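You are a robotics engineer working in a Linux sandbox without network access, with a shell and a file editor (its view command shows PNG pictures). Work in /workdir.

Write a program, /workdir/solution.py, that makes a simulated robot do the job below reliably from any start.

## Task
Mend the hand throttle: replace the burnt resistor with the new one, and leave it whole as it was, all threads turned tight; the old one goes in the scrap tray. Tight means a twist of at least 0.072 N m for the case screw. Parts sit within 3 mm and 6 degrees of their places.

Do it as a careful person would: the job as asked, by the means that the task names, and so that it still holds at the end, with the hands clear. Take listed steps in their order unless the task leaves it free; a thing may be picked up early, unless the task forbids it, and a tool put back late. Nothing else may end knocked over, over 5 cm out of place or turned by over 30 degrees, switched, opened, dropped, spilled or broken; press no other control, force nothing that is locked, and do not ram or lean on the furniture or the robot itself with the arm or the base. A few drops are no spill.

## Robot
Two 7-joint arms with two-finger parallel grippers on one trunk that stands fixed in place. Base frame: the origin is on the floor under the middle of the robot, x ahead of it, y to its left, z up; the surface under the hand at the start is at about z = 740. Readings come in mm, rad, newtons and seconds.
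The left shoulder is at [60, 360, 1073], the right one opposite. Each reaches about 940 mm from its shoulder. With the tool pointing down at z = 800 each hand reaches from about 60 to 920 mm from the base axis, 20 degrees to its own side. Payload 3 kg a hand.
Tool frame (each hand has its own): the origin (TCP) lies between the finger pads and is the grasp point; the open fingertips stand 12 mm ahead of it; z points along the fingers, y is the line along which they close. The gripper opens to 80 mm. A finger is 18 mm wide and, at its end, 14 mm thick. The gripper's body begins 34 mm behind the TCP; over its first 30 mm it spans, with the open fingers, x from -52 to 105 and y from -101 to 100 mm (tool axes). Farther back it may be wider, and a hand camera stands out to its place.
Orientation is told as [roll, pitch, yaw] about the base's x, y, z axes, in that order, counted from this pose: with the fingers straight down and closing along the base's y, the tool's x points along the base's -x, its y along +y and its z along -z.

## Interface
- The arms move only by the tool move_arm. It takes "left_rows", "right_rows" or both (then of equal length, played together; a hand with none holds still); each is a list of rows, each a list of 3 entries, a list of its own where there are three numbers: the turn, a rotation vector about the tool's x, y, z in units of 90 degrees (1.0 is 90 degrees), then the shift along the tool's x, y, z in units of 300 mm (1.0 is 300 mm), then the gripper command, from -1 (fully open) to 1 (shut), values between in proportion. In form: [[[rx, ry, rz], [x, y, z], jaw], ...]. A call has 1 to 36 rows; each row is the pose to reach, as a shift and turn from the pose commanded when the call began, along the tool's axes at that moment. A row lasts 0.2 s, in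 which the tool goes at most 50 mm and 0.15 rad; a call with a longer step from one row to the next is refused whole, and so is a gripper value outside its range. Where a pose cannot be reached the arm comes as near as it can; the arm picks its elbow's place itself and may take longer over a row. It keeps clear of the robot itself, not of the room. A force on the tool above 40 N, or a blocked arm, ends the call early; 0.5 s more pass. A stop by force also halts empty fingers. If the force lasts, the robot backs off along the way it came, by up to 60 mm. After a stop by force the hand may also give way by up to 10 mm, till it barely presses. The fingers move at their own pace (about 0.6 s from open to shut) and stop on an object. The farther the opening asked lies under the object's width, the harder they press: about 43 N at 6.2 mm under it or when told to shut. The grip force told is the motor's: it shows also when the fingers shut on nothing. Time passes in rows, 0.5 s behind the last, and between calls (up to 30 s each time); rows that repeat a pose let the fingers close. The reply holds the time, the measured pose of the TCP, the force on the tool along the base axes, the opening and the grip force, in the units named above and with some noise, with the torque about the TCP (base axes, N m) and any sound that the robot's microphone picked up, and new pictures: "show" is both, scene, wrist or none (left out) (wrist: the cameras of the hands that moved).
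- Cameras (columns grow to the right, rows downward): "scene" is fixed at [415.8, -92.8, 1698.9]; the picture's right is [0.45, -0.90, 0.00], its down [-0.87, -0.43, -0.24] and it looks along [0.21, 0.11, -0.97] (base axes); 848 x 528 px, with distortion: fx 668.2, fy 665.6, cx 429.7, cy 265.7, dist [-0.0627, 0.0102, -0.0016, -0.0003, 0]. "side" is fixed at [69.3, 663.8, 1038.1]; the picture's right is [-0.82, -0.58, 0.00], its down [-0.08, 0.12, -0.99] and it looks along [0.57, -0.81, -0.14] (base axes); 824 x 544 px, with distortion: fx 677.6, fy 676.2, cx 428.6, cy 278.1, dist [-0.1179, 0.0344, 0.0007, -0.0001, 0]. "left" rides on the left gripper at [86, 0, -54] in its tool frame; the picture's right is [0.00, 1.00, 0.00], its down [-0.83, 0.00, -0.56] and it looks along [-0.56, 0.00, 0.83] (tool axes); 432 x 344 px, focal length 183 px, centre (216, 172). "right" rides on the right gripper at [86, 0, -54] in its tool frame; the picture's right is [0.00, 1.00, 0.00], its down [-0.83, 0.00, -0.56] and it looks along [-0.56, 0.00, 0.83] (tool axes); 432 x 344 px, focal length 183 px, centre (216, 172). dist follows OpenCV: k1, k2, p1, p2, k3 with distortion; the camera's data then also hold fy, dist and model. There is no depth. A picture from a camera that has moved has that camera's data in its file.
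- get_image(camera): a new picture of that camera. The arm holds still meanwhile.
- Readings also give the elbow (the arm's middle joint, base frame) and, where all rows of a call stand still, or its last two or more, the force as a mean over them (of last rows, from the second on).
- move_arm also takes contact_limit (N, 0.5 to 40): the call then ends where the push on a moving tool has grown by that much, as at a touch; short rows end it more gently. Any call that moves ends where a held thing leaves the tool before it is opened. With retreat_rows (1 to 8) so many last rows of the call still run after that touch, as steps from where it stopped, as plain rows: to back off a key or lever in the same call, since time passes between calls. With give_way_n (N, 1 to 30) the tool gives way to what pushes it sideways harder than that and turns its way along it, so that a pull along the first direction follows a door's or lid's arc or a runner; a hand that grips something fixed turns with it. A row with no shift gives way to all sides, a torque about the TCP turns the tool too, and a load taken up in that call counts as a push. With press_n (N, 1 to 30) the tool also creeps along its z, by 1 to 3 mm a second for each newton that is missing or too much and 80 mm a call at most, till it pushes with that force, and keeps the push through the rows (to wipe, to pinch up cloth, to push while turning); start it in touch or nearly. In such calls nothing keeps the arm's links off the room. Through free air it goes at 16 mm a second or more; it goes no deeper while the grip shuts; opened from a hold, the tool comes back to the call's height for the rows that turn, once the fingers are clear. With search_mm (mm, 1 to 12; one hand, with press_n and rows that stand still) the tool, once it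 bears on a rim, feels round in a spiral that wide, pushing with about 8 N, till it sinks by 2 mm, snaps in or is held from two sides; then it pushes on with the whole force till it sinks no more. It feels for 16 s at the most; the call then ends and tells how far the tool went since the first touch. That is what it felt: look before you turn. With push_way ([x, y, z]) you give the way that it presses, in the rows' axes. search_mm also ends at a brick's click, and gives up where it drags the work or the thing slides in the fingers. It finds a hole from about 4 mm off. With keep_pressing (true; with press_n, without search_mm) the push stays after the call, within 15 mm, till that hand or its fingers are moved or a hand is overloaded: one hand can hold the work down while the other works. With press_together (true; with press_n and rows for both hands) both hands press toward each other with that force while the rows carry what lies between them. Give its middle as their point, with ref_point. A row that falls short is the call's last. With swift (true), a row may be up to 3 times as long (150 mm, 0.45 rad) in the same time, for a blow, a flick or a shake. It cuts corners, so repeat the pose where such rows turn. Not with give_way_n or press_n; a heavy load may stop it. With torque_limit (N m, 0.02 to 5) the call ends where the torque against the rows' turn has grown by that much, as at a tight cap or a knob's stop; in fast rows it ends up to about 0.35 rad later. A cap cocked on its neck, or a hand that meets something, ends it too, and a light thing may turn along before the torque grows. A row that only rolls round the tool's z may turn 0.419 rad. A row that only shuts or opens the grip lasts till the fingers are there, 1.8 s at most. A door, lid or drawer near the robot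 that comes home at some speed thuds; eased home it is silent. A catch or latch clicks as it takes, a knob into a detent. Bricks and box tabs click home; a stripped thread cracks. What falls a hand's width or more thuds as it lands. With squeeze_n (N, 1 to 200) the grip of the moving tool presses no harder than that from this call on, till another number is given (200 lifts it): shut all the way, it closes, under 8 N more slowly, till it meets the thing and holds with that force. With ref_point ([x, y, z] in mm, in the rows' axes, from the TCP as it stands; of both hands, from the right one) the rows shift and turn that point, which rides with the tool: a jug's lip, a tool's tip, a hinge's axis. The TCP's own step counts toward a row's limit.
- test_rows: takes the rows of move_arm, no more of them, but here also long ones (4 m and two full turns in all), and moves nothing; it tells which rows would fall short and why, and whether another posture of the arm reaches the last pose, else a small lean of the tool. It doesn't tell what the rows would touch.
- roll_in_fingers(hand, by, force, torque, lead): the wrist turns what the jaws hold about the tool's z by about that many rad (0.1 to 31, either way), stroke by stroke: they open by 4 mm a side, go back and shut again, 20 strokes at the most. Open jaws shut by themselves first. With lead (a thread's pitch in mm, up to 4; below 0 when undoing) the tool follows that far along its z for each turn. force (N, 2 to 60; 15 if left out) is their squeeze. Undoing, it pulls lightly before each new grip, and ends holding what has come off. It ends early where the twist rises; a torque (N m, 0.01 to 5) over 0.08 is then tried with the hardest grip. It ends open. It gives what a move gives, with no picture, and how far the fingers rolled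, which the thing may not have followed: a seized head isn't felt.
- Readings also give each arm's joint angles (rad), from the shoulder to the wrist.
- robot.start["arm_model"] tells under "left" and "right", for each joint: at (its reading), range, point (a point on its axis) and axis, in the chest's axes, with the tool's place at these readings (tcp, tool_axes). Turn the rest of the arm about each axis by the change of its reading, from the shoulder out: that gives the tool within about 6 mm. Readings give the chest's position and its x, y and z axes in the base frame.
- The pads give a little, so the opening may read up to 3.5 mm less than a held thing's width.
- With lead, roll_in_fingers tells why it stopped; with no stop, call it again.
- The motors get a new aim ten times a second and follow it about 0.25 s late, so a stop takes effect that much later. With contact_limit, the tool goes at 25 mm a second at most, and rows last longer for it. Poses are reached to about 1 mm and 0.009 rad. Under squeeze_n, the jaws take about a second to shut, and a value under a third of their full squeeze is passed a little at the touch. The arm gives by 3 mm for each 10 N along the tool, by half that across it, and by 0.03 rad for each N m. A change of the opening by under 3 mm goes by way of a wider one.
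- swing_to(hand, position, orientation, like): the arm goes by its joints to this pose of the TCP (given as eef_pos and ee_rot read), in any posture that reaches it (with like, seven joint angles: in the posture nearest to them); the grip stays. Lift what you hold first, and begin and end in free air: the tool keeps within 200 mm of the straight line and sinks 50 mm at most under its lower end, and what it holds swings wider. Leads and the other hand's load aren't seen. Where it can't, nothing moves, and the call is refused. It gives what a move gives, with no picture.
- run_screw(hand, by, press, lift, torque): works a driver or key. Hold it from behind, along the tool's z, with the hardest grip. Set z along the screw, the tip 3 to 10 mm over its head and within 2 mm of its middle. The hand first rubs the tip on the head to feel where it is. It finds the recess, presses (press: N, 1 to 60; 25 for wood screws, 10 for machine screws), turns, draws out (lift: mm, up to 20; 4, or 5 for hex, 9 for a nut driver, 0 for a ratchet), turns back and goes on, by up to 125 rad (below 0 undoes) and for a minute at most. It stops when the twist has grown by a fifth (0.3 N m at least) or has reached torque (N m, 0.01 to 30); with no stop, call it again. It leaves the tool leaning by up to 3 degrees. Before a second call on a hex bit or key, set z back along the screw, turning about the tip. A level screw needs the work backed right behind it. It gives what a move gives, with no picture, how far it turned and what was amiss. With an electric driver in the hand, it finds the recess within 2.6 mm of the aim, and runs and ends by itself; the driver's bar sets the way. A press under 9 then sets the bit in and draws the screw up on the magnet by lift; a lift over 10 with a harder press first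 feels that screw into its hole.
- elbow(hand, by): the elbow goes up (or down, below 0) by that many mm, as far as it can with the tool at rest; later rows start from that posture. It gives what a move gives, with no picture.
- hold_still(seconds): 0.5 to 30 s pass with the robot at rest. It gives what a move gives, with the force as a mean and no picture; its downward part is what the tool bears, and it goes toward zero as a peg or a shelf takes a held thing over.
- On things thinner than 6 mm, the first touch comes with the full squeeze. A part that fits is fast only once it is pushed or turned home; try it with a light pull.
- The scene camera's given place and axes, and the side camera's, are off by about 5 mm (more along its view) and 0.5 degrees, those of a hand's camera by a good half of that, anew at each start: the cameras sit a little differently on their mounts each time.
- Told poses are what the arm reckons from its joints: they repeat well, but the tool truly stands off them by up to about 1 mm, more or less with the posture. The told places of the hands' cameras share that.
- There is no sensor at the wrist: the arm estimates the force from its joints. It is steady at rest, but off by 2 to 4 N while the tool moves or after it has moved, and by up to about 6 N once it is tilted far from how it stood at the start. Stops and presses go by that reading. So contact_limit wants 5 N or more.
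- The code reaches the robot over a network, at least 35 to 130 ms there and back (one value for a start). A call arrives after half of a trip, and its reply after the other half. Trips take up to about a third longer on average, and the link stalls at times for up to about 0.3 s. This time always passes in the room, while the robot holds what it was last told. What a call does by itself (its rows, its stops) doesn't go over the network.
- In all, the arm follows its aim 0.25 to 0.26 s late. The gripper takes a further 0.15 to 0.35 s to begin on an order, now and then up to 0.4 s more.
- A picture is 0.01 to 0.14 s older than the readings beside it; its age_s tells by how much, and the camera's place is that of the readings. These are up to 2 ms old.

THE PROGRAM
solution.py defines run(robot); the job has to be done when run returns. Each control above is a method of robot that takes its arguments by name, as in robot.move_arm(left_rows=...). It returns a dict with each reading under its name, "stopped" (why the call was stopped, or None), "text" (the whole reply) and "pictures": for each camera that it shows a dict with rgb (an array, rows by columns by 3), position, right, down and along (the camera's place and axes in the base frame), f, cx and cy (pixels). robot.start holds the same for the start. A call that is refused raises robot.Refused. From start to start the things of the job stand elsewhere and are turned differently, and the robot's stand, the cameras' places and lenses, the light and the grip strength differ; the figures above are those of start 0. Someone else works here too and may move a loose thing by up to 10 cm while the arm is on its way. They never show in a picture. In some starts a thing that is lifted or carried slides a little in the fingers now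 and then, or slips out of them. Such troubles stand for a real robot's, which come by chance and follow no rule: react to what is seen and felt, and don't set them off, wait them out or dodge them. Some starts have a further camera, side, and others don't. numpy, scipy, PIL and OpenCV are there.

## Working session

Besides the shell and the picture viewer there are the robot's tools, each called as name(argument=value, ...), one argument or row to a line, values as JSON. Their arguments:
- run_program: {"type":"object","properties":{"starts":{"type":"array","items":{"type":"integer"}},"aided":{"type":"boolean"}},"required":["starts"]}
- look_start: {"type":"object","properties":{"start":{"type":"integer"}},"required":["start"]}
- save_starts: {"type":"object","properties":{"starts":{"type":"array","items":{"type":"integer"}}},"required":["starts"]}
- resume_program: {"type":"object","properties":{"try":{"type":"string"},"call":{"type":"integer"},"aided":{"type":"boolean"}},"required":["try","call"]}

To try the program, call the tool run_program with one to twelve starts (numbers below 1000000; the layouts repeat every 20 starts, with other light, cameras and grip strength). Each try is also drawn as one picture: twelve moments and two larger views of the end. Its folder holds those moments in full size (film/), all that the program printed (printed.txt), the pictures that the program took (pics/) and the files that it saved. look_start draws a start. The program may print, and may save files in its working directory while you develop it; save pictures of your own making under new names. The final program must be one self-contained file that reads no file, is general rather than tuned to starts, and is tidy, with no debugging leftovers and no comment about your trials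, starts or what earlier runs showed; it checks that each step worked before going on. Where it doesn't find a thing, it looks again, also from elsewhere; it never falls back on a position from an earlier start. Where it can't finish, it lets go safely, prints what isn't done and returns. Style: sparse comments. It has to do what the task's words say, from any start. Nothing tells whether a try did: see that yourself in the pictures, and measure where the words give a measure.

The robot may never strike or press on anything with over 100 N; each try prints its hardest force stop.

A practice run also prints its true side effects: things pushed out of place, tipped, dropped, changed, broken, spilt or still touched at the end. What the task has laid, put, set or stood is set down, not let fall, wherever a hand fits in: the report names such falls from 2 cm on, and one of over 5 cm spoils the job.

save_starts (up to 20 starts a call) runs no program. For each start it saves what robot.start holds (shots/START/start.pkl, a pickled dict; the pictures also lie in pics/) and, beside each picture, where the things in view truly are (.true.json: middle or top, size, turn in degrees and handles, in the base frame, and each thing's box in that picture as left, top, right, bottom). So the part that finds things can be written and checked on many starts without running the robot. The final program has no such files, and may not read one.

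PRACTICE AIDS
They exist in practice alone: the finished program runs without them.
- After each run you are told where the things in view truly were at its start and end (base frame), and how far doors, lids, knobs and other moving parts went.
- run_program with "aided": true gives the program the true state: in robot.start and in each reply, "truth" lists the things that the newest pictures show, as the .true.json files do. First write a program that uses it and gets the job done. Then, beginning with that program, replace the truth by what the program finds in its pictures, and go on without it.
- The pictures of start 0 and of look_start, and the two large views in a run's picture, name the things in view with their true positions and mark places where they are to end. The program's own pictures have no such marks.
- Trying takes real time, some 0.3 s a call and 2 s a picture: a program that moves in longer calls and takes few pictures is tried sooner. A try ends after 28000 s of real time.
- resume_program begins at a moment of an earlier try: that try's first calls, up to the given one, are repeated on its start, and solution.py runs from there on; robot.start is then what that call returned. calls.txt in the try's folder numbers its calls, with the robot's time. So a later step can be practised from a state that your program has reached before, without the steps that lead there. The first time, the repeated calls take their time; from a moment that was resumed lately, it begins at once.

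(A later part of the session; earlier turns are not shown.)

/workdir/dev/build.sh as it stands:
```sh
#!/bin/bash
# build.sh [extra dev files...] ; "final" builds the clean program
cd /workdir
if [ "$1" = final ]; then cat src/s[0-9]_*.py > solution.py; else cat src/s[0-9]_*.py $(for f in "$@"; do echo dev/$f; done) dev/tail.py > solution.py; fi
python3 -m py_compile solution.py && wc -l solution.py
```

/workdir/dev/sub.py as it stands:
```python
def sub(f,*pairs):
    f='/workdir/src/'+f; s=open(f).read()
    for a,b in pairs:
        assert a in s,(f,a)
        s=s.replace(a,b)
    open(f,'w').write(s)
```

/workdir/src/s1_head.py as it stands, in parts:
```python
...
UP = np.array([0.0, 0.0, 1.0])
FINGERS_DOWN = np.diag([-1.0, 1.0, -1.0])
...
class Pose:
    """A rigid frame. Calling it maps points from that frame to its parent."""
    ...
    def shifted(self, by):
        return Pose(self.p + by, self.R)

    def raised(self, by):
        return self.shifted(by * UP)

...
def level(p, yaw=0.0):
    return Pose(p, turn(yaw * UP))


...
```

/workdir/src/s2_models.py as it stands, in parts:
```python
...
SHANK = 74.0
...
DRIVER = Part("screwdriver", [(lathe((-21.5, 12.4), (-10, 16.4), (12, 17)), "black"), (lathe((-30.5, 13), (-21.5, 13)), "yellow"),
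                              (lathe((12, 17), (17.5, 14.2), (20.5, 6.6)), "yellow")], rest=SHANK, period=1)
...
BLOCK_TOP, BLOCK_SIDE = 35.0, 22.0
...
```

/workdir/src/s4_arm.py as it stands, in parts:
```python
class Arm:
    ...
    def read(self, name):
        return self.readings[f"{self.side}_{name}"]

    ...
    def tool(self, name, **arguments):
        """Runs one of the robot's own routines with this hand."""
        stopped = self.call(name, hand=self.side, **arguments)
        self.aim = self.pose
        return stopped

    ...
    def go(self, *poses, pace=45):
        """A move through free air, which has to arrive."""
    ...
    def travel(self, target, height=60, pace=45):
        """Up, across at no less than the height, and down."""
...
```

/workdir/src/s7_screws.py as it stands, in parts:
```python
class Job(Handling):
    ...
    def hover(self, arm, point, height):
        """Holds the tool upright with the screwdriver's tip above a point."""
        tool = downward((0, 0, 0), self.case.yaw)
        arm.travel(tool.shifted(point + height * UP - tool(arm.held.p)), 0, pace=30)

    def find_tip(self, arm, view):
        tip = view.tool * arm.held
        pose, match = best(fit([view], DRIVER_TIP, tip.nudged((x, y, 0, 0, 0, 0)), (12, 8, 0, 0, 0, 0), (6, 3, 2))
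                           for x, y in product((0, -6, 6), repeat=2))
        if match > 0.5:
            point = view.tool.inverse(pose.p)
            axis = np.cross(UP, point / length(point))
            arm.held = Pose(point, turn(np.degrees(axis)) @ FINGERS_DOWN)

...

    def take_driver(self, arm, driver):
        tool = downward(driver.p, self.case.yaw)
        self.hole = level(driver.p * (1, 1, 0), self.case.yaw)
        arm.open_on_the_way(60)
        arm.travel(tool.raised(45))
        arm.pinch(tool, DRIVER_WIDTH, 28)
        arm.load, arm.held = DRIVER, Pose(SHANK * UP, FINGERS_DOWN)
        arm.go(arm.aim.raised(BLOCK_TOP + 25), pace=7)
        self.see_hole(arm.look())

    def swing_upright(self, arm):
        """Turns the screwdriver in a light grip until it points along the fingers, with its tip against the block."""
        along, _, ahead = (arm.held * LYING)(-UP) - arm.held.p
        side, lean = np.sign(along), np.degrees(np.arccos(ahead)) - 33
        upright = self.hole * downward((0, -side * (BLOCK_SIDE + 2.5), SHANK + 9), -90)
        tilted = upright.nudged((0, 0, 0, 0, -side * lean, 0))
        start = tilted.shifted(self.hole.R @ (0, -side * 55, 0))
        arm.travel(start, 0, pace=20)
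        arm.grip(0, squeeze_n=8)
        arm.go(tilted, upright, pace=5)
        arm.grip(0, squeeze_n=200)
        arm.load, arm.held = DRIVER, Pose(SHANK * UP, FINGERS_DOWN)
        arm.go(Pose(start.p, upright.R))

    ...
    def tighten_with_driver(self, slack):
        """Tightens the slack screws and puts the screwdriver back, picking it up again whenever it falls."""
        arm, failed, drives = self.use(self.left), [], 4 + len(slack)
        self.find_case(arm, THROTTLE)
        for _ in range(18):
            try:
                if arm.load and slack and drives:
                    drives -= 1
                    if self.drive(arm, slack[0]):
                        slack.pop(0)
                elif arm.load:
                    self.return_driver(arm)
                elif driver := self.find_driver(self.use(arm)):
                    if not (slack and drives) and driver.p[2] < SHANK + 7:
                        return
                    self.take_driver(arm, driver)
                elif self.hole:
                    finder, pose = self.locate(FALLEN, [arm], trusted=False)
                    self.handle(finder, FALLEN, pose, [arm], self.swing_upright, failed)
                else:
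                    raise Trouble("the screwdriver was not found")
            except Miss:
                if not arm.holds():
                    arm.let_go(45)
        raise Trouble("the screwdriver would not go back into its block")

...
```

View /workdir/runs/029_start24/film.png

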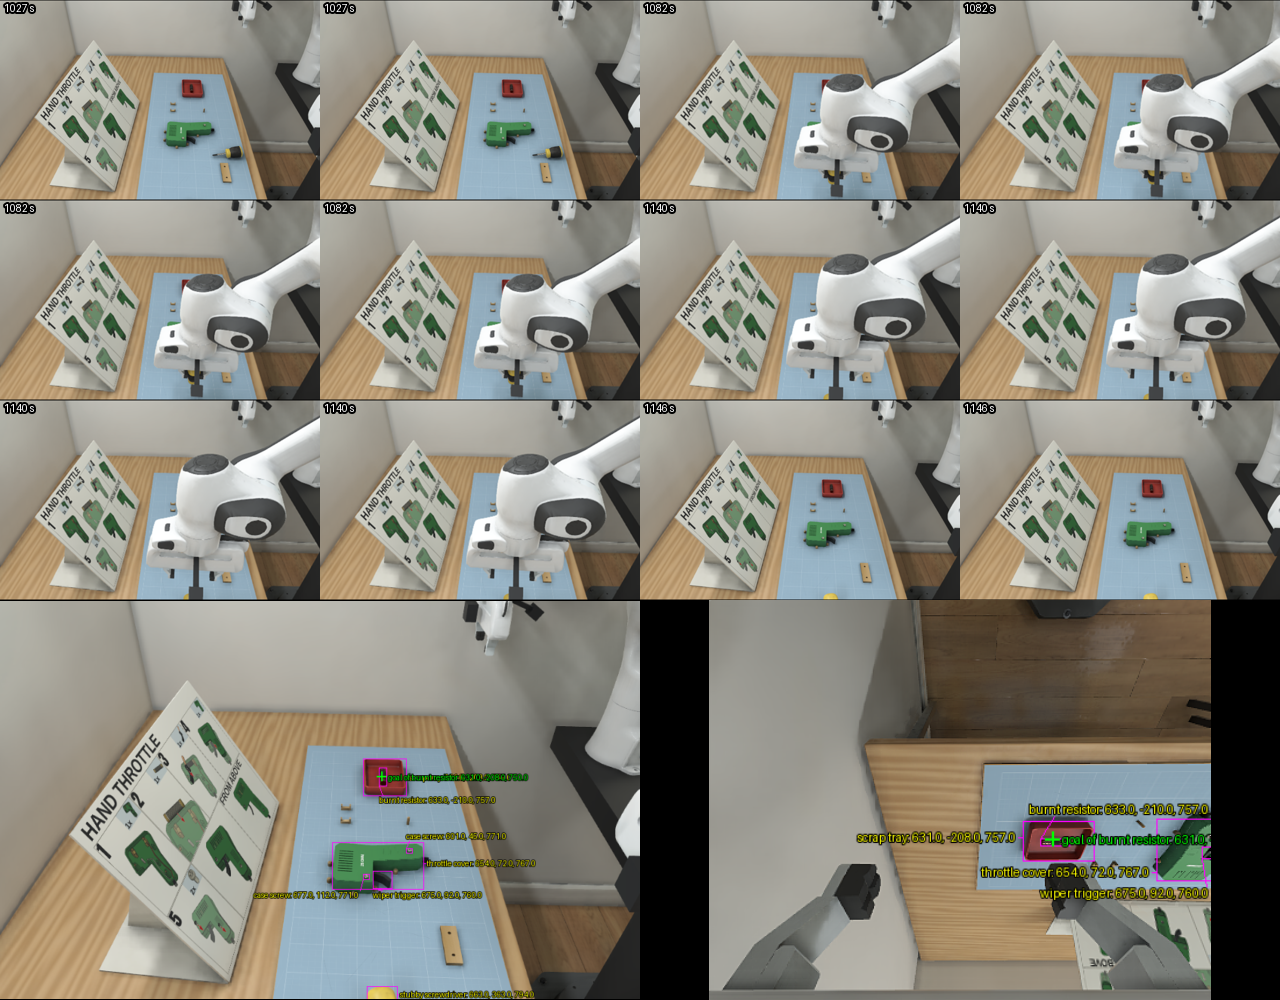

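```bash
cd /workdir; python3 -c "
import cv2, numpy as np
ims=[cv2.imread('runs/029_start24/v%03d.png'%n) for n in (4,35,46,54,56,58)]
m=np.vstack([np.hstack(ims[:3]),np.hstack(ims[3:])])
cv2.imwrite('m0.png',cv2.resize(m,None,fx=1.3,fy=1.3,interpolation=cv2.INTER_CUBIC))"; grep -A12 "VIEW 35\|VIEW 46" runs/029_start24/log.txt | grep FIT | cut -c1-220
```

```text
  FIT best<find_tip [] [35] [632.9  173.82  24.2 ] r-0.1 p0.0 y-2.12 m0.00 delta [0. 0. 0.] r0.0 p0.0 y0.00 
  FIT best<find_tip [] [35] [632.68 167.83  24.21] r-0.1 p0.0 y-2.12 m0.00 delta [0. 0. 0.] r0.0 p0.0 y0.00 
  FIT best<find_tip [] [35] [633.12 179.82  24.19] r-0.1 p0.0 y-2.12 m0.00 delta [0. 0. 0.] r0.0 p0.0 y0.00 
  FIT best<find_tip [] [35] [626.9  174.05  24.2 ] r-0.1 p0.0 y-2.12 m0.00 delta [0. 0. 0.] r0.0 p0.0 y0.00 
  FIT best<find_tip [] [35] [626.68 168.05  24.21] r-0.1 p0.0 y-2.12 m0.00 delta [0. 0. 0.] r0.0 p0.0 y0.00 
  FIT best<find_tip [] [35] [627.12 180.04  24.19] r-0.1 p0.0 y-2.12 m0.00 delta [0. 0. 0.] r0.0 p0.0 y0.00 
  FIT best<find_tip [] [35] [637.96 174.22  24.2 ] r-0.1 p0.0 y-2.12 m0.77 delta [-0.96  0.59  0.  ] r0.0 p0.0 y0.00 
  FIT best<find_tip [] [35] [638.67 167.61  24.21] r-0.1 p0.0 y-2.12 m0.00 delta [0. 0. 0.] r0.0 p0.0 y0.00 
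  FIT best<find_tip [] [35] [639.12 179.6   24.19] r-0.1 p0.0 y-2.12 m0.00 delta [0. 0. 0.] r0.0 p0.0 y0.00 
  FIT best<find_tip [] [46] [657.97 369.52  59.48] r0.4 p-3.9 y-2.18 m0.77 delta [-0.5  -0.16 -0.  ] r0.0 p0.0 y0.00 
  FIT best<find_tip [] [46] [658.25 363.67  59.47] r0.4 p-3.9 y-2.18 m0.00 delta [0. 0. 0.] r0.0 p0.0 y0.00 
  FIT best<find_tip [] [46] [658.7  375.66  59.55] r0.4 p-3.9 y-2.18 m0.00 delta [0. 0. 0.] r0.0 p0.0 y0.00 
  FIT best<find_tip [] [46] [652.49 369.89  59.1 ] r0.4 p-3.9 y-2.18 m0.00 delta [0. 0. 0.] r0.0 p0.0 y0.00 
  FIT best<find_tip [] [46] [652.27 363.9   59.06] r0.4 p-3.9 y-2.18 m0.00 delta [0. 0. 0.] r0.0 p0.0 y0.00 
  FIT best<find_tip [] [46] [652.72 375.89  59.14] r0.4 p-3.9 y-2.18 m0.00 delta [0. 0. 0.] r0.0 p0.0 y0.00 
  FIT best<find_tip [] [46] [664.46 369.44  59.92] r0.4 p-3.9 y-2.18 m0.00 delta [0. 0. 0.] r0.0 p0.0 y0.00 
  FIT best<find_tip [] [46] [664.23 363.44  59.89] r0.4 p-3.9 y-2.18 m0.00 delta [0. 0. 0.] r0.0 p0.0 y0.00 
  FIT best<find_tip [] [46] [664.68 375.43  59.96] r0.4 p-3.9 y-2.18 m0.00 delta [0. 0. 0.] r0.0 p0.0 y0.00 
  FIT see_hole<return_driver [] [46] [660.17 367.25   0.  ] r0.0 p0.0 y-2.00 m1.00 delta [ 2.27 -2.67  0.  ] r0.0 p0.0 y0.00 
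```

View /workdir/m0.png

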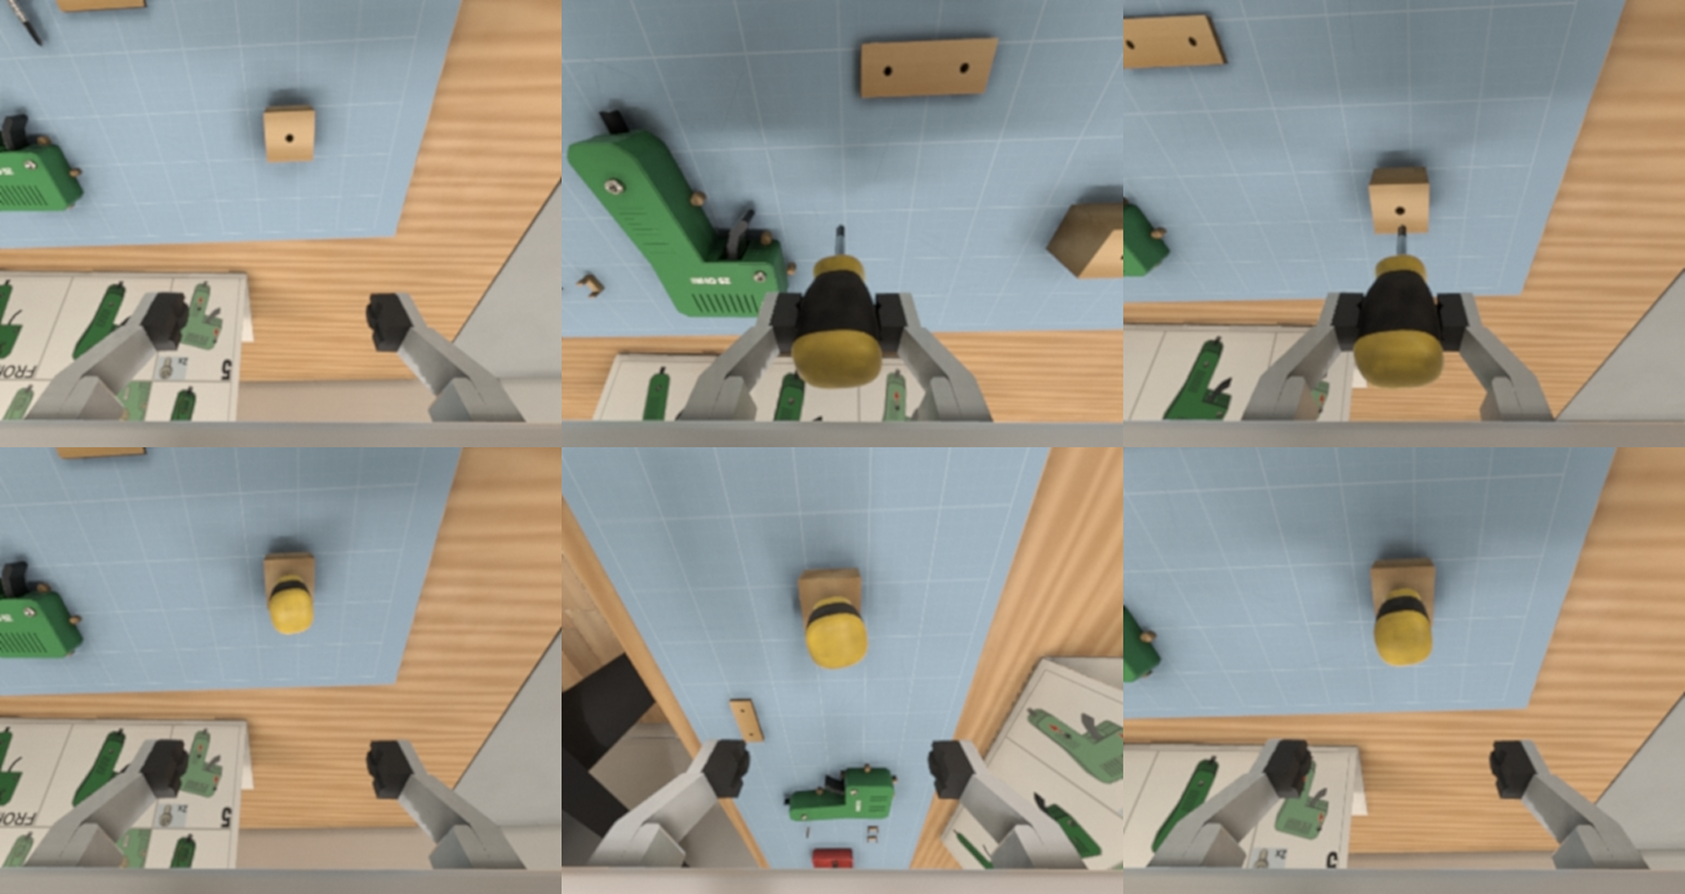

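```bash
cd /workdir; cat dev/sub.py; python3 - <<'E'
exec(open('/workdir/dev/sub.py').read())
sub('s7_screws.py',
('''        arm.travel(tool.shifted(point + height * UP - tool(arm.held.p)), 0, pace=30)''',
 '''        arm.travel(tool.shifted(point + height * UP - tool(arm.held.p)), SHANK + BLOCK_TOP + 12, pace=30)'''),
('''for x, y in product((0, -6, 6), repeat=2))''','''for x, y in product((0, -4, 4, -8, 8), (0, -4, 4)))'''),
('''        self.hole = level(driver.p * (1, 1, 0), self.case.yaw)
''','''        self.hole = level(driver.p * (1, 1, 0), self.case.yaw)
'''),
('''        arm.load, arm.held = DRIVER, Pose(SHANK * UP, FINGERS_DOWN)
        arm.go(arm.aim.raised(BLOCK_TOP + 25), pace=7)
''','''        self.hold_driver(arm)
        arm.go(arm.aim.raised(BLOCK_TOP + 25), pace=7)
'''),
('''        arm.load, arm.held = DRIVER, Pose(SHANK * UP, FINGERS_DOWN)
        arm.go(Pose(start.p, upright.R))
''','''        self.hold_driver(arm)
        arm.go(Pose(start.p, upright.R))
'''),
('''    def take_driver(self, arm, driver):
''','''    def hold_driver(self, arm):
        arm.load, arm.held, self.refuge = DRIVER, Pose(SHANK * UP, FINGERS_DOWN), self.hole

    def take_driver(self, arm, driver):
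'''),
('''        arm.travel(start, 0, pace=20)''','''        arm.travel(start, SHANK + BLOCK_TOP + 12, pace=20)'''),
('''                elif self.hole:
''','''                elif self.hole:
                    self.posts.clear()
'''),
)
E
cat dev/ev.py; cat dev/scr.py
```

```text
def sub(f,*pairs):
    f='/workdir/src/'+f; s=open(f).read()
    for a,b in pairs:
        assert a in s,(f,a)
        s=s.replace(a,b)
    open(f,'w').write(s)
import sys,re,pickle,numpy as np
short={'get_ready':'rdy','undo_screws':'undo','take_cover_off':'COVOFF','take_trigger_out':'TRGOUT','scrap_burnt':'SCRAP','fit_new':'NEW','put_back':'BACK','tighten_screws':'TIGHT','set_trigger':'settrg'}
for run in sys.argv[1:]:
    out=[]
    for l in open(f'/workdir/runs/{run}/log.txt'):
        l=l.rstrip()
        m=re.match(r'  = (\w+) ?(.*?) t=(\d+) #(\d+)',l)
        if m:
            if m[1] in short: out.append(f"{short[m[1]]}@{m[3]}")
            elif m[1]=='pick': out.append('pick-'+m[2].split()[0][:4]+'#'+m[4])
            elif m[1]=='has_slid' and 'True' in m[2]: out.append('slid#'+m[4])
            elif m[1] in('lower','see_case','see_tray') and 'False' in m[2]: out.append(m[1]+'-NO#'+m[4])
            elif m[1]=='measure' and float(m[2].split(' m')[-1])<0.65: out.append(f"weak-{m[2][:4]}{m[2].split(' m')[-1]}#{m[4]}")
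            elif m[1]=='tighten_by_hand' and 'False' in m[2]: out.append('hand-NO')
            elif m[1]=='tighten_with_driver': out.append('drv')
        elif 'TROUBLE' in l:
            t=' '.join(l.split()[2:])[:70]
            if not out or out[-1]!='!'+t: out.append('!'+t)
        elif l.startswith('#') and re.search(r"left the tool|leant|out of reach|passed its limit|blocked|sound|thud|crack",l):
            out.append('['+l.split()[0]+' '+','.join(sorted(set(re.findall(r"left the tool|leant|out of reach|joint \d|passed its limit|blocked|thud|crack|click",l))))+']')
        elif l.startswith('Traceback'): out.append('CRASH')
    print(run[4:],' '.join(out))
import pickle,sys,re,numpy as np
for run in sys.argv[1:]:
    V=pickle.load(open(f'/workdir/runs/{run}/views.pkl','rb'))
    log=open(f'/workdir/runs/{run}/log.txt').read()
    m=re.search(r'= put_back cover.*#(\d+)',log)
    if not m: continue
    n0=int(m[1])-15; ev=[]
    for d in V:
        if d['n']<n0: continue
        S=sorted([t for t in d['truth'] if t['name']=='case screw'],key=lambda t:-t['centre'][0]); C=[t for t in d['truth'] if t['name']=='throttle cover']
        if C: ev.append((d['n'],' '.join(f"{'A' if t['centre'][0]>C[0]['centre'][0] else 'B'}{(t['yaw']-C[0]['yaw']+180)%360-180:.0f}/{t['centre'][2]-700:.0f}" for t in S)))
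    for l in log.split('\n'):
        m=re.match(r"#(\d+) .*tool<tighten.*\['(.*)\]",l)
        if m: ev.append((int(m[1]),'<'+m[2].replace("'",'').replace('fingers ','').replace('the twist at the wrist rose to the torque asked for','T').replace('stopped: ','')+'>'))
    gf=max(int(x) for x in re.findall(r' gf(\d+)',log)); out=[]
    for n,e in sorted(ev):
        if not out or out[-1]!=e: out.append(e)
    print(run,'gf',gf,' | '.join(out))
```

```bash
cd /workdir; dev/build.sh; cp -r src /tmp/src_030
```

```text
1518 solution.py
```

run_program(
  starts=[18,24,38,40,51,52,53,54,55,56,57,48],
  aided=true,
)

```text
start 18: the program ran to its end; ended at 1033 s after 517 calls; force stops 0; side effects: none; picture: runs/030_start18/film.png
truly, at the start (base frame, mm): new resistor middle [614.0, -37.0, 752.0], turned -14.0 degrees; wiper trigger middle [775.0, 41.0, 760.0], turned -90.0 degrees; throttle cover middle [755.0, 20.0, 767.0], turned -90.0 degrees; case screw middle [777.0, 61.0, 771.0], turned -90.0 degrees; case screw middle [703.0, -8.0, 771.0], turned -90.0 degrees; scrap tray inside top [730.0, -260.0, 750.0], turned -90.0 degrees; stubby screwdriver middle [759.0, 321.0, 794.0], turned 76.0 degrees; scrap tray middle [730.0, -260.0, 757.0], turned -90.0 degrees; throttle work board middle [740.0, 25.0, 760.0], turned -90.0 degrees; throttle case middle [749.0, 20.0, 757.0], turned -90.0 degrees
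truly, at the end (base frame, mm): new resistor middle [810.0, 22.0, 760.0], turned -92.0 degrees; wiper trigger middle [775.0, 39.0, 760.0], turned -93.0 degrees; throttle cover middle [754.0, 20.0, 767.0], turned -92.0 degrees; case screw middle [778.0, 60.0, 771.0], turned 11.0 degrees; case screw middle [701.0, -6.0, 771.0], turned 62.0 degrees; burnt resistor middle [731.0, -261.0, 757.0], turned -90.0 degrees; scrap tray inside top [730.0, -260.0, 750.0], turned -90.0 degrees; stubby screwdriver middle [763.0, 318.0, 794.0], turned 120.0 degrees; scrap tray middle [730.0, -260.0, 757.0], turned -90.0 degrees

start 24: the program ran to its end; ended at 936 s after 479 calls; force stops 0; side effects: none; picture: runs/030_start24/film.png
truly, at the start (base frame, mm): new resistor middle [617.0, 191.0, 752.0], turned -88.0 degrees; wiper trigger middle [675.0, 91.0, 760.0], turned -90.0 degrees; throttle cover middle [655.0, 71.0, 767.0], turned -90.0 degrees; case screw middle [677.0, 111.0, 771.0], turned -90.0 degrees; case screw middle [603.0, 42.0, 771.0], turned -90.0 degrees; scrap tray inside top [630.0, -210.0, 750.0], turned -90.0 degrees; stubby screwdriver middle [658.0, 371.0, 794.0], turned 76.0 degrees; scrap tray middle [630.0, -210.0, 757.0], turned -90.0 degrees; throttle work board middle [640.0, 75.0, 760.0], turned -90.0 degrees; throttle case middle [649.0, 71.0, 757.0], turned -90.0 degrees
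truly, at the end (base frame, mm): new resistor middle [710.0, 74.0, 760.0], turned -92.0 degrees; wiper trigger middle [674.0, 91.0, 760.0], turned -92.0 degrees; throttle cover middle [653.0, 72.0, 767.0], turned -92.0 degrees; case screw middle [677.0, 111.0, 771.0], turned -62.0 degrees; case screw middle [600.0, 45.0, 771.0], turned -141.0 degrees; burnt resistor middle [630.0, -209.0, 757.0], turned -15.0 degrees; scrap tray inside top [630.0, -208.0, 750.0], turned -90.0 degrees; stubby screwdriver middle [658.0, 373.0, 794.0], turned 38.0 degrees; scrap tray middle [630.0, -208.0, 757.0], turned -90.0 degrees

start 38: the program ran to its end; ended at 932 s after 466 calls; force stops 0; side effects: none; picture: runs/030_start38/film.png
truly, at the start (base frame, mm): new resistor middle [614.0, -37.0, 752.0], turned -14.0 degrees; wiper trigger middle [775.0, 41.0, 760.0], turned -90.0 degrees; throttle cover middle [755.0, 20.0, 767.0], turned -90.0 degrees; case screw middle [777.0, 61.0, 771.0], turned -90.0 degrees; case screw middle [703.0, -8.0, 771.0], turned -90.0 degrees; scrap tray inside top [730.0, -260.0, 750.0], turned -90.0 degrees; stubby screwdriver middle [759.0, 321.0, 794.0], turned 76.0 degrees; scrap tray middle [730.0, -260.0, 757.0], turned -90.0 degrees
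truly, at the end (base frame, mm): new resistor middle [812.0, 24.0, 760.0], turned -92.0 degrees; wiper trigger middle [777.0, 40.0, 760.0], turned -93.0 degrees; throttle cover middle [756.0, 21.0, 767.0], turned -93.0 degrees; case screw middle [779.0, 60.0, 771.0], turned 29.0 degrees; case screw middle [703.0, -6.0, 771.0], turned 49.0 degrees; burnt resistor middle [730.0, -259.0, 757.0], turned -90.0 degrees; scrap tray inside top [731.0, -260.0, 750.0], turned -90.0 degrees; stubby screwdriver middle [760.0, 321.0, 794.0], turned 49.0 degrees; scrap tray middle [731.0, -260.0, 757.0], turned -90.0 degrees

start 40: the program ran to its end; ended at 912 s after 450 calls; force stops 0; side effects: none; picture: runs/030_start40/film.png
truly, at the start (base frame, mm): new resistor middle [652.0, -21.0, 752.0], turned -127.0 degrees; wiper trigger middle [575.0, 91.0, 760.0], turned -90.0 degrees; throttle cover middle [555.0, 71.0, 767.0], turned -90.0 degrees; case screw middle [577.0, 111.0, 771.0], turned -90.0 degrees; case screw middle [503.0, 42.0, 771.0], turned -90.0 degrees; burnt resistor middle [611.0, 75.0, 760.0], turned -90.0 degrees; scrap tray inside top [596.0, -167.0, 750.0], turned -36.0 degrees; stubby screwdriver middle [558.0, 371.0, 794.0], turned 76.0 degrees; scrap tray middle [596.0, -167.0, 757.0], turned -36.0 degrees; throttle work board middle [540.0, 75.0, 760.0], turned -90.0 degrees; throttle case middle [549.0, 71.0, 757.0], turned -90.0 degrees
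truly, at the end (base frame, mm): new resistor middle [613.0, 73.0, 760.0], turned 88.0 degrees; wiper trigger middle [577.0, 91.0, 760.0], turned -93.0 degrees; throttle cover middle [557.0, 71.0, 767.0], turned -92.0 degrees; case screw middle [580.0, 111.0, 771.0], turned -69.0 degrees; case screw middle [503.0, 44.0, 771.0], turned -89.0 degrees; burnt resistor middle [597.0, -167.0, 757.0], turned -91.0 degrees; scrap tray inside top [598.0, -166.0, 750.0], turned -36.0 degrees; stubby screwdriver middle [564.0, 369.0, 794.0], turned 129.0 degrees; scrap tray middle [598.0, -166.0, 757.0], turned -36.0 degrees; throttle work board middle [542.0, 76.0, 760.0], turned -90.0 degrees; throttle case middle [550.0, 71.0, 757.0], turned -92.0 degrees

start 51: the program ran to its end; ended at 890 s after 449 calls; force stops 0; side effects: none; picture: runs/030_start51/film.png
truly, at the start (base frame, mm): new resistor middle [589.0, 160.0, 752.0], turned -109.0 degrees; wiper trigger middle [675.0, 91.0, 760.0], turned -90.0 degrees; throttle cover middle [655.0, 70.0, 767.0], turned -90.0 degrees; case screw middle [677.0, 111.0, 771.0], turned -90.0 degrees; case screw middle [603.0, 42.0, 771.0], turned -90.0 degrees; scrap tray inside top [643.0, -87.0, 750.0], turned -82.0 degrees; stubby screwdriver middle [659.0, 371.0, 794.0], turned 76.0 degrees; scrap tray middle [643.0, -87.0, 757.0], turned -82.0 degrees; throttle work board middle [640.0, 75.0, 760.0], turned -90.0 degrees; throttle case middle [649.0, 70.0, 757.0], turned -90.0 degrees
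truly, at the end (base frame, mm): new resistor middle [710.0, 72.0, 760.0], turned -92.0 degrees; wiper trigger middle [675.0, 89.0, 760.0], turned -92.0 degrees; throttle cover middle [654.0, 70.0, 767.0], turned -92.0 degrees; case screw middle [677.0, 110.0, 771.0], turned 37.0 degrees; case screw middle [601.0, 43.0, 771.0], turned -5.0 degrees; burnt resistor middle [645.0, -88.0, 757.0], turned -90.0 degrees; scrap tray inside top [643.0, -87.0, 750.0], turned -82.0 degrees; stubby screwdriver middle [663.0, 367.0, 794.0], turned 127.0 degrees; scrap tray middle [643.0, -87.0, 757.0], turned -82.0 degrees

start 52: the program ran to its end; ended at 938 s after 457 calls; force stops 0; side effects: none; picture: runs/030_start52/film.png
truly, at the start (base frame, mm): new resistor middle [628.0, 198.0, 752.0], turned 151.0 degrees; wiper trigger middle [625.0, 91.0, 760.0], turned -90.0 degrees; throttle cover middle [605.0, 71.0, 767.0], turned -90.0 degrees; case screw middle [627.0, 111.0, 771.0], turned -90.0 degrees; case screw middle [553.0, 42.0, 771.0], turned -90.0 degrees; burnt resistor middle [661.0, 75.0, 760.0], turned -90.0 degrees; scrap tray inside top [580.0, -210.0, 750.0], turned -90.0 degrees; scrap tray middle [580.0, -210.0, 757.0], turned -90.0 degrees; stubby screwdriver middle [608.0, 371.0, 794.0], turned 76.0 degrees; throttle work board middle [590.0, 75.0, 760.0], turned -90.0 degrees; throttle case middle [599.0, 71.0, 757.0], turned -90.0 degrees
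truly, at the end (base frame, mm): new resistor middle [663.0, 74.0, 760.0], turned 88.0 degrees; wiper trigger middle [627.0, 90.0, 760.0], turned -92.0 degrees; throttle cover middle [606.0, 70.0, 767.0], turned -92.0 degrees; case screw middle [629.0, 110.0, 771.0], turned 6.0 degrees; case screw middle [553.0, 43.0, 771.0], turned 46.0 degrees; burnt resistor middle [586.0, -212.0, 757.0], turned -89.0 degrees; scrap tray inside top [582.0, -210.0, 750.0], turned -90.0 degrees; stubby screwdriver middle [609.0, 371.0, 794.0], turned 30.0 degrees; scrap tray middle [582.0, -210.0, 757.0], turned -90.0 degrees; throttle work board middle [592.0, 75.0, 760.0], turned -90.0 degrees

start 53: the program ran to its end; ended at 864 s after 418 calls; force stops 0; side effects: none; picture: runs/030_start53/film.png
truly, at the start (base frame, mm): new resistor middle [706.0, -107.0, 752.0], turned 137.0 degrees; wiper trigger middle [625.0, 41.0, 760.0], turned -90.0 degrees; throttle cover middle [605.0, 21.0, 767.0], turned -90.0 degrees; case screw middle [627.0, 61.0, 771.0], turned -90.0 degrees; case screw middle [553.0, -8.0, 771.0], turned -90.0 degrees; burnt resistor middle [661.0, 25.0, 760.0], turned -90.0 degrees; scrap tray inside top [669.0, -220.0, 750.0], turned -86.0 degrees; stubby screwdriver middle [608.0, 321.0, 794.0], turned 76.0 degrees; scrap tray middle [669.0, -220.0, 757.0], turned -86.0 degrees; throttle work board middle [590.0, 25.0, 760.0], turned -90.0 degrees; throttle case middle [599.0, 21.0, 757.0], turned -90.0 degrees
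truly, at the end (base frame, mm): new resistor middle [663.0, 24.0, 760.0], turned -91.0 degrees; wiper trigger middle [627.0, 41.0, 760.0], turned -91.0 degrees; throttle cover middle [607.0, 21.0, 767.0], turned -91.0 degrees; case screw middle [629.0, 61.0, 771.0], turned 70.0 degrees; case screw middle [554.0, -8.0, 771.0], turned 43.0 degrees; burnt resistor middle [669.0, -221.0, 757.0], turned -90.0 degrees; scrap tray inside top [670.0, -220.0, 750.0], turned -86.0 degrees; stubby screwdriver middle [609.0, 321.0, 794.0], turned 37.0 degrees; scrap tray middle [670.0, -220.0, 757.0], turned -86.0 degrees

start 54: the program ran to its end; ended at 975 s after 479 calls; force stops 0; side effects: none; picture: runs/030_start54/film.png
truly, at the start (base frame, mm): new resistor middle [627.0, -134.0, 752.0], turned -18.0 degrees; wiper trigger middle [725.0, 41.0, 760.0], turned -90.0 degrees; throttle cover middle [705.0, 21.0, 767.0], turned -90.0 degrees; case screw middle [727.0, 61.0, 771.0], turned -90.0 degrees; case screw middle [653.0, -8.0, 771.0], turned -90.0 degrees; burnt resistor middle [761.0, 25.0, 760.0], turned -90.0 degrees; scrap tray inside top [680.0, -260.0, 750.0], turned -90.0 degrees; scrap tray middle [680.0, -260.0, 757.0], turned -90.0 degrees; stubby screwdriver middle [708.0, 321.0, 794.0], turned 76.0 degrees; throttle work board middle [690.0, 25.0, 760.0], turned -90.0 degrees; throttle case middle [699.0, 21.0, 757.0], turned -90.0 degrees
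truly, at the end (base frame, mm): new resistor middle [763.0, 23.0, 760.0], turned -92.0 degrees; wiper trigger middle [728.0, 41.0, 760.0], turned -92.0 degrees; throttle cover middle [707.0, 21.0, 767.0], turned -91.0 degrees; case screw middle [730.0, 61.0, 771.0], turned 48.0 degrees; case screw middle [654.0, -6.0, 771.0], turned 9.0 degrees; burnt resistor middle [683.0, -259.0, 757.0], turned -91.0 degrees; scrap tray inside top [682.0, -259.0, 750.0], turned -90.0 degrees; stubby screwdriver middle [714.0, 319.0, 794.0], turned 130.0 degrees; scrap tray middle [682.0, -259.0, 757.0], turned -90.0 degrees

start 55: the program ran to its end; ended at 933 s after 470 calls; force stops 0; side effects: none; picture: runs/030_start55/film.png
truly, at the start (base frame, mm): new resistor middle [779.0, 102.0, 752.0], turned 34.0 degrees; wiper trigger middle [675.0, 91.0, 760.0], turned -90.0 degrees; throttle cover middle [655.0, 71.0, 767.0], turned -90.0 degrees; case screw middle [677.0, 111.0, 771.0], turned -90.0 degrees; case screw middle [603.0, 42.0, 771.0], turned -90.0 degrees; burnt resistor middle [711.0, 75.0, 760.0], turned -90.0 degrees; scrap tray inside top [630.0, -210.0, 750.0], turned -90.0 degrees; stubby screwdriver middle [658.0, 371.0, 794.0], turned 76.0 degrees; scrap tray middle [630.0, -210.0, 757.0], turned -90.0 degrees; throttle work board middle [640.0, 75.0, 760.0], turned -90.0 degrees; throttle case middle [649.0, 71.0, 757.0], turned -90.0 degrees
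truly, at the end (base frame, mm): new resistor middle [708.0, 72.0, 760.0], turned -92.0 degrees; wiper trigger middle [673.0, 89.0, 760.0], turned -92.0 degrees; throttle cover middle [652.0, 70.0, 767.0], turned -92.0 degrees; case screw middle [675.0, 110.0, 771.0], turned 26.0 degrees; case screw middle [599.0, 43.0, 771.0], turned 38.0 degrees; burnt resistor middle [632.0, -211.0, 757.0], turned -91.0 degrees; scrap tray inside top [630.0, -210.0, 750.0], turned -90.0 degrees; stubby screwdriver middle [658.0, 366.0, 794.0], turned 95.0 degrees; scrap tray middle [630.0, -210.0, 757.0], turned -90.0 degrees

start 56: the program ran to its end; ended at 312 s after 140 calls; force stops 0; side effects: none; picture: runs/030_start56/film.png
truly, at the start (base frame, mm): new resistor middle [653.0, -33.0, 752.0], turned -162.0 degrees; wiper trigger middle [725.0, 91.0, 760.0], turned -90.0 degrees; throttle cover middle [705.0, 71.0, 767.0], turned -90.0 degrees; case screw middle [727.0, 111.0, 771.0], turned -90.0 degrees; case screw middle [653.0, 42.0, 771.0], turned -90.0 degrees; scrap tray inside top [680.0, -210.0, 750.0], turned -90.0 degrees; scrap tray middle [680.0, -210.0, 757.0], turned -90.0 degrees; stubby screwdriver middle [708.0, 371.0, 794.0], turned 76.0 degrees; throttle work board middle [690.0, 75.0, 760.0], turned -90.0 degrees; throttle case middle [699.0, 71.0, 757.0], turned -90.0 degrees
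truly, at the end (base frame, mm): new resistor middle [653.0, -33.0, 753.0], turned -162.0 degrees; wiper trigger middle [727.0, 92.0, 760.0], turned -96.0 degrees; throttle cover middle [696.0, 82.0, 772.0], turned -92.0 degrees; case screw middle [718.0, 123.0, 770.0], turned 71.0 degrees; case screw middle [643.0, 57.0, 778.0], turned 51.0 degrees; burnt resistor middle [762.0, 77.0, 760.0], turned -90.0 degrees; scrap tray inside top [680.0, -210.0, 750.0], turned -90.0 degrees; stubby screwdriver middle [708.0, 371.0, 794.0], turned 57.0 degrees; scrap tray middle [680.0, -210.0, 757.0], turned -90.0 degrees
Stopped because the case was not found. Not done: take the cover off, take the trigger out, scrap the burnt resistor, fit the new resistor, put the trigger back, put the cover back, tighten the screws, set the trigger straight.

start 57: the program ran to its end; ended at 899 s after 436 calls; force stops 0; side effects: none; picture: runs/030_start57/film.png
truly, at the start (base frame, mm): new resistor middle [653.0, -14.0, 752.0], turned -163.0 degrees; wiper trigger middle [775.0, 91.0, 760.0], turned -90.0 degrees; throttle cover middle [755.0, 71.0, 767.0], turned -90.0 degrees; case screw middle [777.0, 111.0, 771.0], turned -90.0 degrees; case screw middle [703.0, 42.0, 771.0], turned -90.0 degrees; scrap tray inside top [730.0, -210.0, 750.0], turned -90.0 degrees; scrap tray middle [730.0, -210.0, 757.0], turned -90.0 degrees; throttle work board middle [740.0, 75.0, 760.0], turned -90.0 degrees; stubby screwdriver middle [758.0, 371.0, 794.0], turned 76.0 degrees; throttle case middle [749.0, 71.0, 757.0], turned -90.0 degrees
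truly, at the end (base frame, mm): new resistor middle [812.0, 74.0, 760.0], turned 87.0 degrees; wiper trigger middle [777.0, 91.0, 760.0], turned -93.0 degrees; throttle cover middle [756.0, 72.0, 767.0], turned -92.0 degrees; case screw middle [780.0, 112.0, 771.0], turned 11.0 degrees; case screw middle [703.0, 45.0, 771.0], turned 70.0 degrees; burnt resistor middle [732.0, -208.0, 757.0], turned -121.0 degrees; scrap tray inside top [732.0, -208.0, 750.0], turned -90.0 degrees; stubby screwdriver middle [760.0, 373.0, 794.0], turned 28.0 degrees; scrap tray middle [732.0, -208.0, 757.0], turned -90.0 degrees

start 48: the program ran to its end; ended at 915 s after 459 calls; force stops 0; side effects: none; picture: runs/030_start48/film.png
truly, at the start (base frame, mm): new resistor middle [794.0, -151.0, 752.0], turned 173.0 degrees; wiper trigger middle [725.0, 91.0, 760.0], turned -90.0 degrees; throttle cover middle [705.0, 70.0, 767.0], turned -90.0 degrees; case screw middle [727.0, 111.0, 771.0], turned -90.0 degrees; case screw middle [653.0, 42.0, 771.0], turned -90.0 degrees; burnt resistor middle [761.0, 75.0, 760.0], turned -90.0 degrees; scrap tray inside top [680.0, -210.0, 750.0], turned -90.0 degrees; stubby screwdriver middle [709.0, 371.0, 794.0], turned 76.0 degrees; scrap tray middle [680.0, -210.0, 757.0], turned -90.0 degrees; throttle work board middle [690.0, 75.0, 760.0], turned -90.0 degrees; throttle case middle [699.0, 70.0, 757.0], turned -90.0 degrees
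truly, at the end (base frame, mm): new resistor middle [761.0, 77.0, 760.0], turned 91.0 degrees; wiper trigger middle [725.0, 91.0, 760.0], turned -88.0 degrees; throttle cover middle [705.0, 70.0, 767.0], turned -89.0 degrees; case screw middle [726.0, 111.0, 771.0], turned 110.0 degrees; case screw middle [654.0, 41.0, 771.0], turned 0.0 degrees; burnt resistor middle [681.0, -209.0, 757.0], turned -89.0 degrees; scrap tray inside top [681.0, -210.0, 750.0], turned -90.0 degrees; stubby screwdriver middle [708.0, 371.0, 794.0], turned 35.0 degrees; scrap tray middle [681.0, -210.0, 757.0], turned -90.0 degrees
```

```bash
cd /workdir; R=$(ls runs | grep ^030); python3 dev/ev.py $R; python3 dev/scr.py $R
```

```text
start18 rdy@77 undo@270 pick-cove#130 COVOFF@313 !the fingers met something on their way down settrg@345 pick-trig#187 weak-trig0.60#204 TRGOUT@400 pick-burn#227 see_tray-NO#240 pick-burn#245 SCRAP@493 pick-new#282 pick-new#303 NEW@618 pick-trig#341 BACK@682 pick-cove#374 BACK@728 hand-NO hand-NO drv TIGHT@1018 settrg@1029
start24 rdy@72 undo@264 pick-cove#129 COVOFF@307 settrg@318 pick-trig#168 TRGOUT@375 pick-burn#210 pick-burn#232 SCRAP@481 pick-new#263 NEW@547 pick-trig#296 lower-NO#305 !the trigger did not go all the way down pick-trig#327 BACK@649 pick-cove#360 BACK@695 TIGHT@923 settrg@933
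start38 rdy@74 undo@263 pick-cove#129 COVOFF@305 settrg@315 pick-trig#168 TRGOUT@369 pick-burn#208 pick-burn#226 SCRAP@458 pick-new#257 pick-new#278 NEW@567 pick-trig#312 slid#314 BACK@621 pick-cove#347 BACK@665 TIGHT@917 settrg@928
start40 rdy@73 undo@266 pick-cove#129 COVOFF@309 settrg@320 pick-trig#170 TRGOUT@394 pick-burn#213 SCRAP@445 pick-new#239 NEW@508 pick-trig#272 BACK@561 pick-cove#305 BACK@606 hand-NO hand-NO drv TIGHT@898 settrg@909
start48 rdy@74 undo@270 pick-cove#130 COVOFF@313 settrg@324 pick-trig#169 TRGOUT@382 pick-burn#209 pick-burn#227 SCRAP@472 pick-new#255 pick-new#274 NEW@569 pick-trig#307 BACK@622 pick-cove#340 BACK@668 TIGHT@902 settrg@912
start51 rdy@71 undo@264 pick-cove#129 COVOFF@306 settrg@316 pick-trig#168 TRGOUT@370 pick-burn#212 SCRAP@432 pick-new#239 NEW@495 pick-trig#272 BACK@550 pick-cove#305 BACK@595 hand-NO hand-NO drv TIGHT@875 settrg@886
start52 rdy@71 undo@268 pick-cove#133 COVOFF@318 settrg@328 pick-trig#172 TRGOUT@384 pick-burn#211 SCRAP@441 weak-new 0.23#232 weak-new 0.23#238 pick-new#255 pick-new#273 NEW@558 pick-trig#305 BACK@610 pick-cove#338 BACK@657 TIGHT@923 settrg@934
start53 rdy@76 undo@283 pick-cove#132 COVOFF@336 settrg@347 pick-trig#171 TRGOUT@404 pick-burn#211 SCRAP@459 pick-new#235 NEW@519 pick-trig#268 BACK@574 pick-cove#301 BACK@621 TIGHT@850 settrg@861
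start54 rdy@74 undo@268 pick-cove#129 COVOFF@311 settrg@322 pick-trig#168 TRGOUT@378 pick-burn#209 pick-burn#227 SCRAP@468 pick-new#253 NEW@531 pick-trig#286 BACK@584 pick-cove#319 BACK@630 hand-NO drv TIGHT@961 settrg@972
start55 rdy@71 undo@268 pick-cove#131 COVOFF@311 settrg@321 pick-trig#170 TRGOUT@375 pick-burn#210 SCRAP@429 pick-new#239 pick-new#257 NEW@520 pick-trig#290 BACK@573 pick-cove#323 BACK@618 hand-NO hand-NO drv TIGHT@919 settrg@929
start56 rdy@77 undo@271 pick-cove#130 [#131 left the tool] see_case-NO#135 see_case-NO#137 see_case-NO#139 !the case was not found
start57 rdy@77 undo@273 pick-cove#130 COVOFF@317 settrg@328 pick-trig#169 TRGOUT@384 pick-burn#209 pick-burn#227 SCRAP@475 pick-new#253 NEW@539 pick-trig#286 BACK@593 pick-cove#319 BACK@640 TIGHT@885 settrg@895
030_start18 gf 28 A127/76 B-180/76 | A111/71 B-180/76 | A110/71 B162/71 | A103/71 B162/71 | A103/71 B154/71
030_start24 gf 32 A49/76 B-29/76 | A31/71 B-28/76 | A31/71 B-49/71 | <rolled: 0.384, strokes: 2, T> | A30/71 B-48/71 | <rolled: 0.035, strokes: 2, T> | A30/71 B-49/71
030_start38 gf 35 A144/76 B164/76 | A123/71 B165/76 | A123/71 B143/71 | <rolled: 1.902, strokes: 4, T> | A122/71 B143/71 | <rolled: 1.571, strokes: 4, T> | A122/71 B142/71
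030_start40 gf 27 A48/76 B34/76 | A31/71 B35/76 | A31/71 B15/71 | A24/71 B15/71 | A24/71 B4/71
030_start48 gf 43 A-131/76 B121/76 | A-162/71 B121/76 | A-162/71 B89/71 | <rolled: 0.035, strokes: 2, T> | A-161/71 B89/71 | <rolled: 0.035, strokes: 2, T> | A-161/71 B89/71
030_start51 gf 20 A153/76 B115/76 | A140/71 B115/76 | A140/71 B99/71 | A129/71 B99/71 | A129/71 B87/71
030_start52 gf 30 A121/76 B161/76 | A99/71 B162/76 | A99/71 B139/71 | <rolled: 3.526, strokes: 6, T> | A97/71 B140/71 | <rolled: 2.461, strokes: 3, T> | A98/71 B138/71
030_start53 gf 40 A-170/76 B164/76 | A161/71 B163/76 | A161/71 B134/71 | <rolled: 0.209, strokes: 2, T> | A160/71 B133/71 | <rolled: 0.681, strokes: 2, T> | A161/71 B134/71
030_start54 gf 41 A177/76 B130/76 | A151/71 B130/76 | A151/71 B101/71 | <rolled: 6.004, strokes: 5> | A148/71 B101/71 | <rolled: 0.401, strokes: 2, T> | A148/71 B101/71 | A140/71 B101/71
030_start55 gf 25 A147/76 B161/76 | A130/71 B161/76 | A130/71 B143/71 | A118/71 B143/71 | A118/71 B130/71
030_start57 gf 28 A124/76 B-177/76 | A106/71 B-178/76 | A107/71 B162/71 | <rolled: 5.323, strokes: 4, T> | A103/71 B162/71 | <rolled: 0.314, strokes: 2, T> | A103/71 B162/71
```

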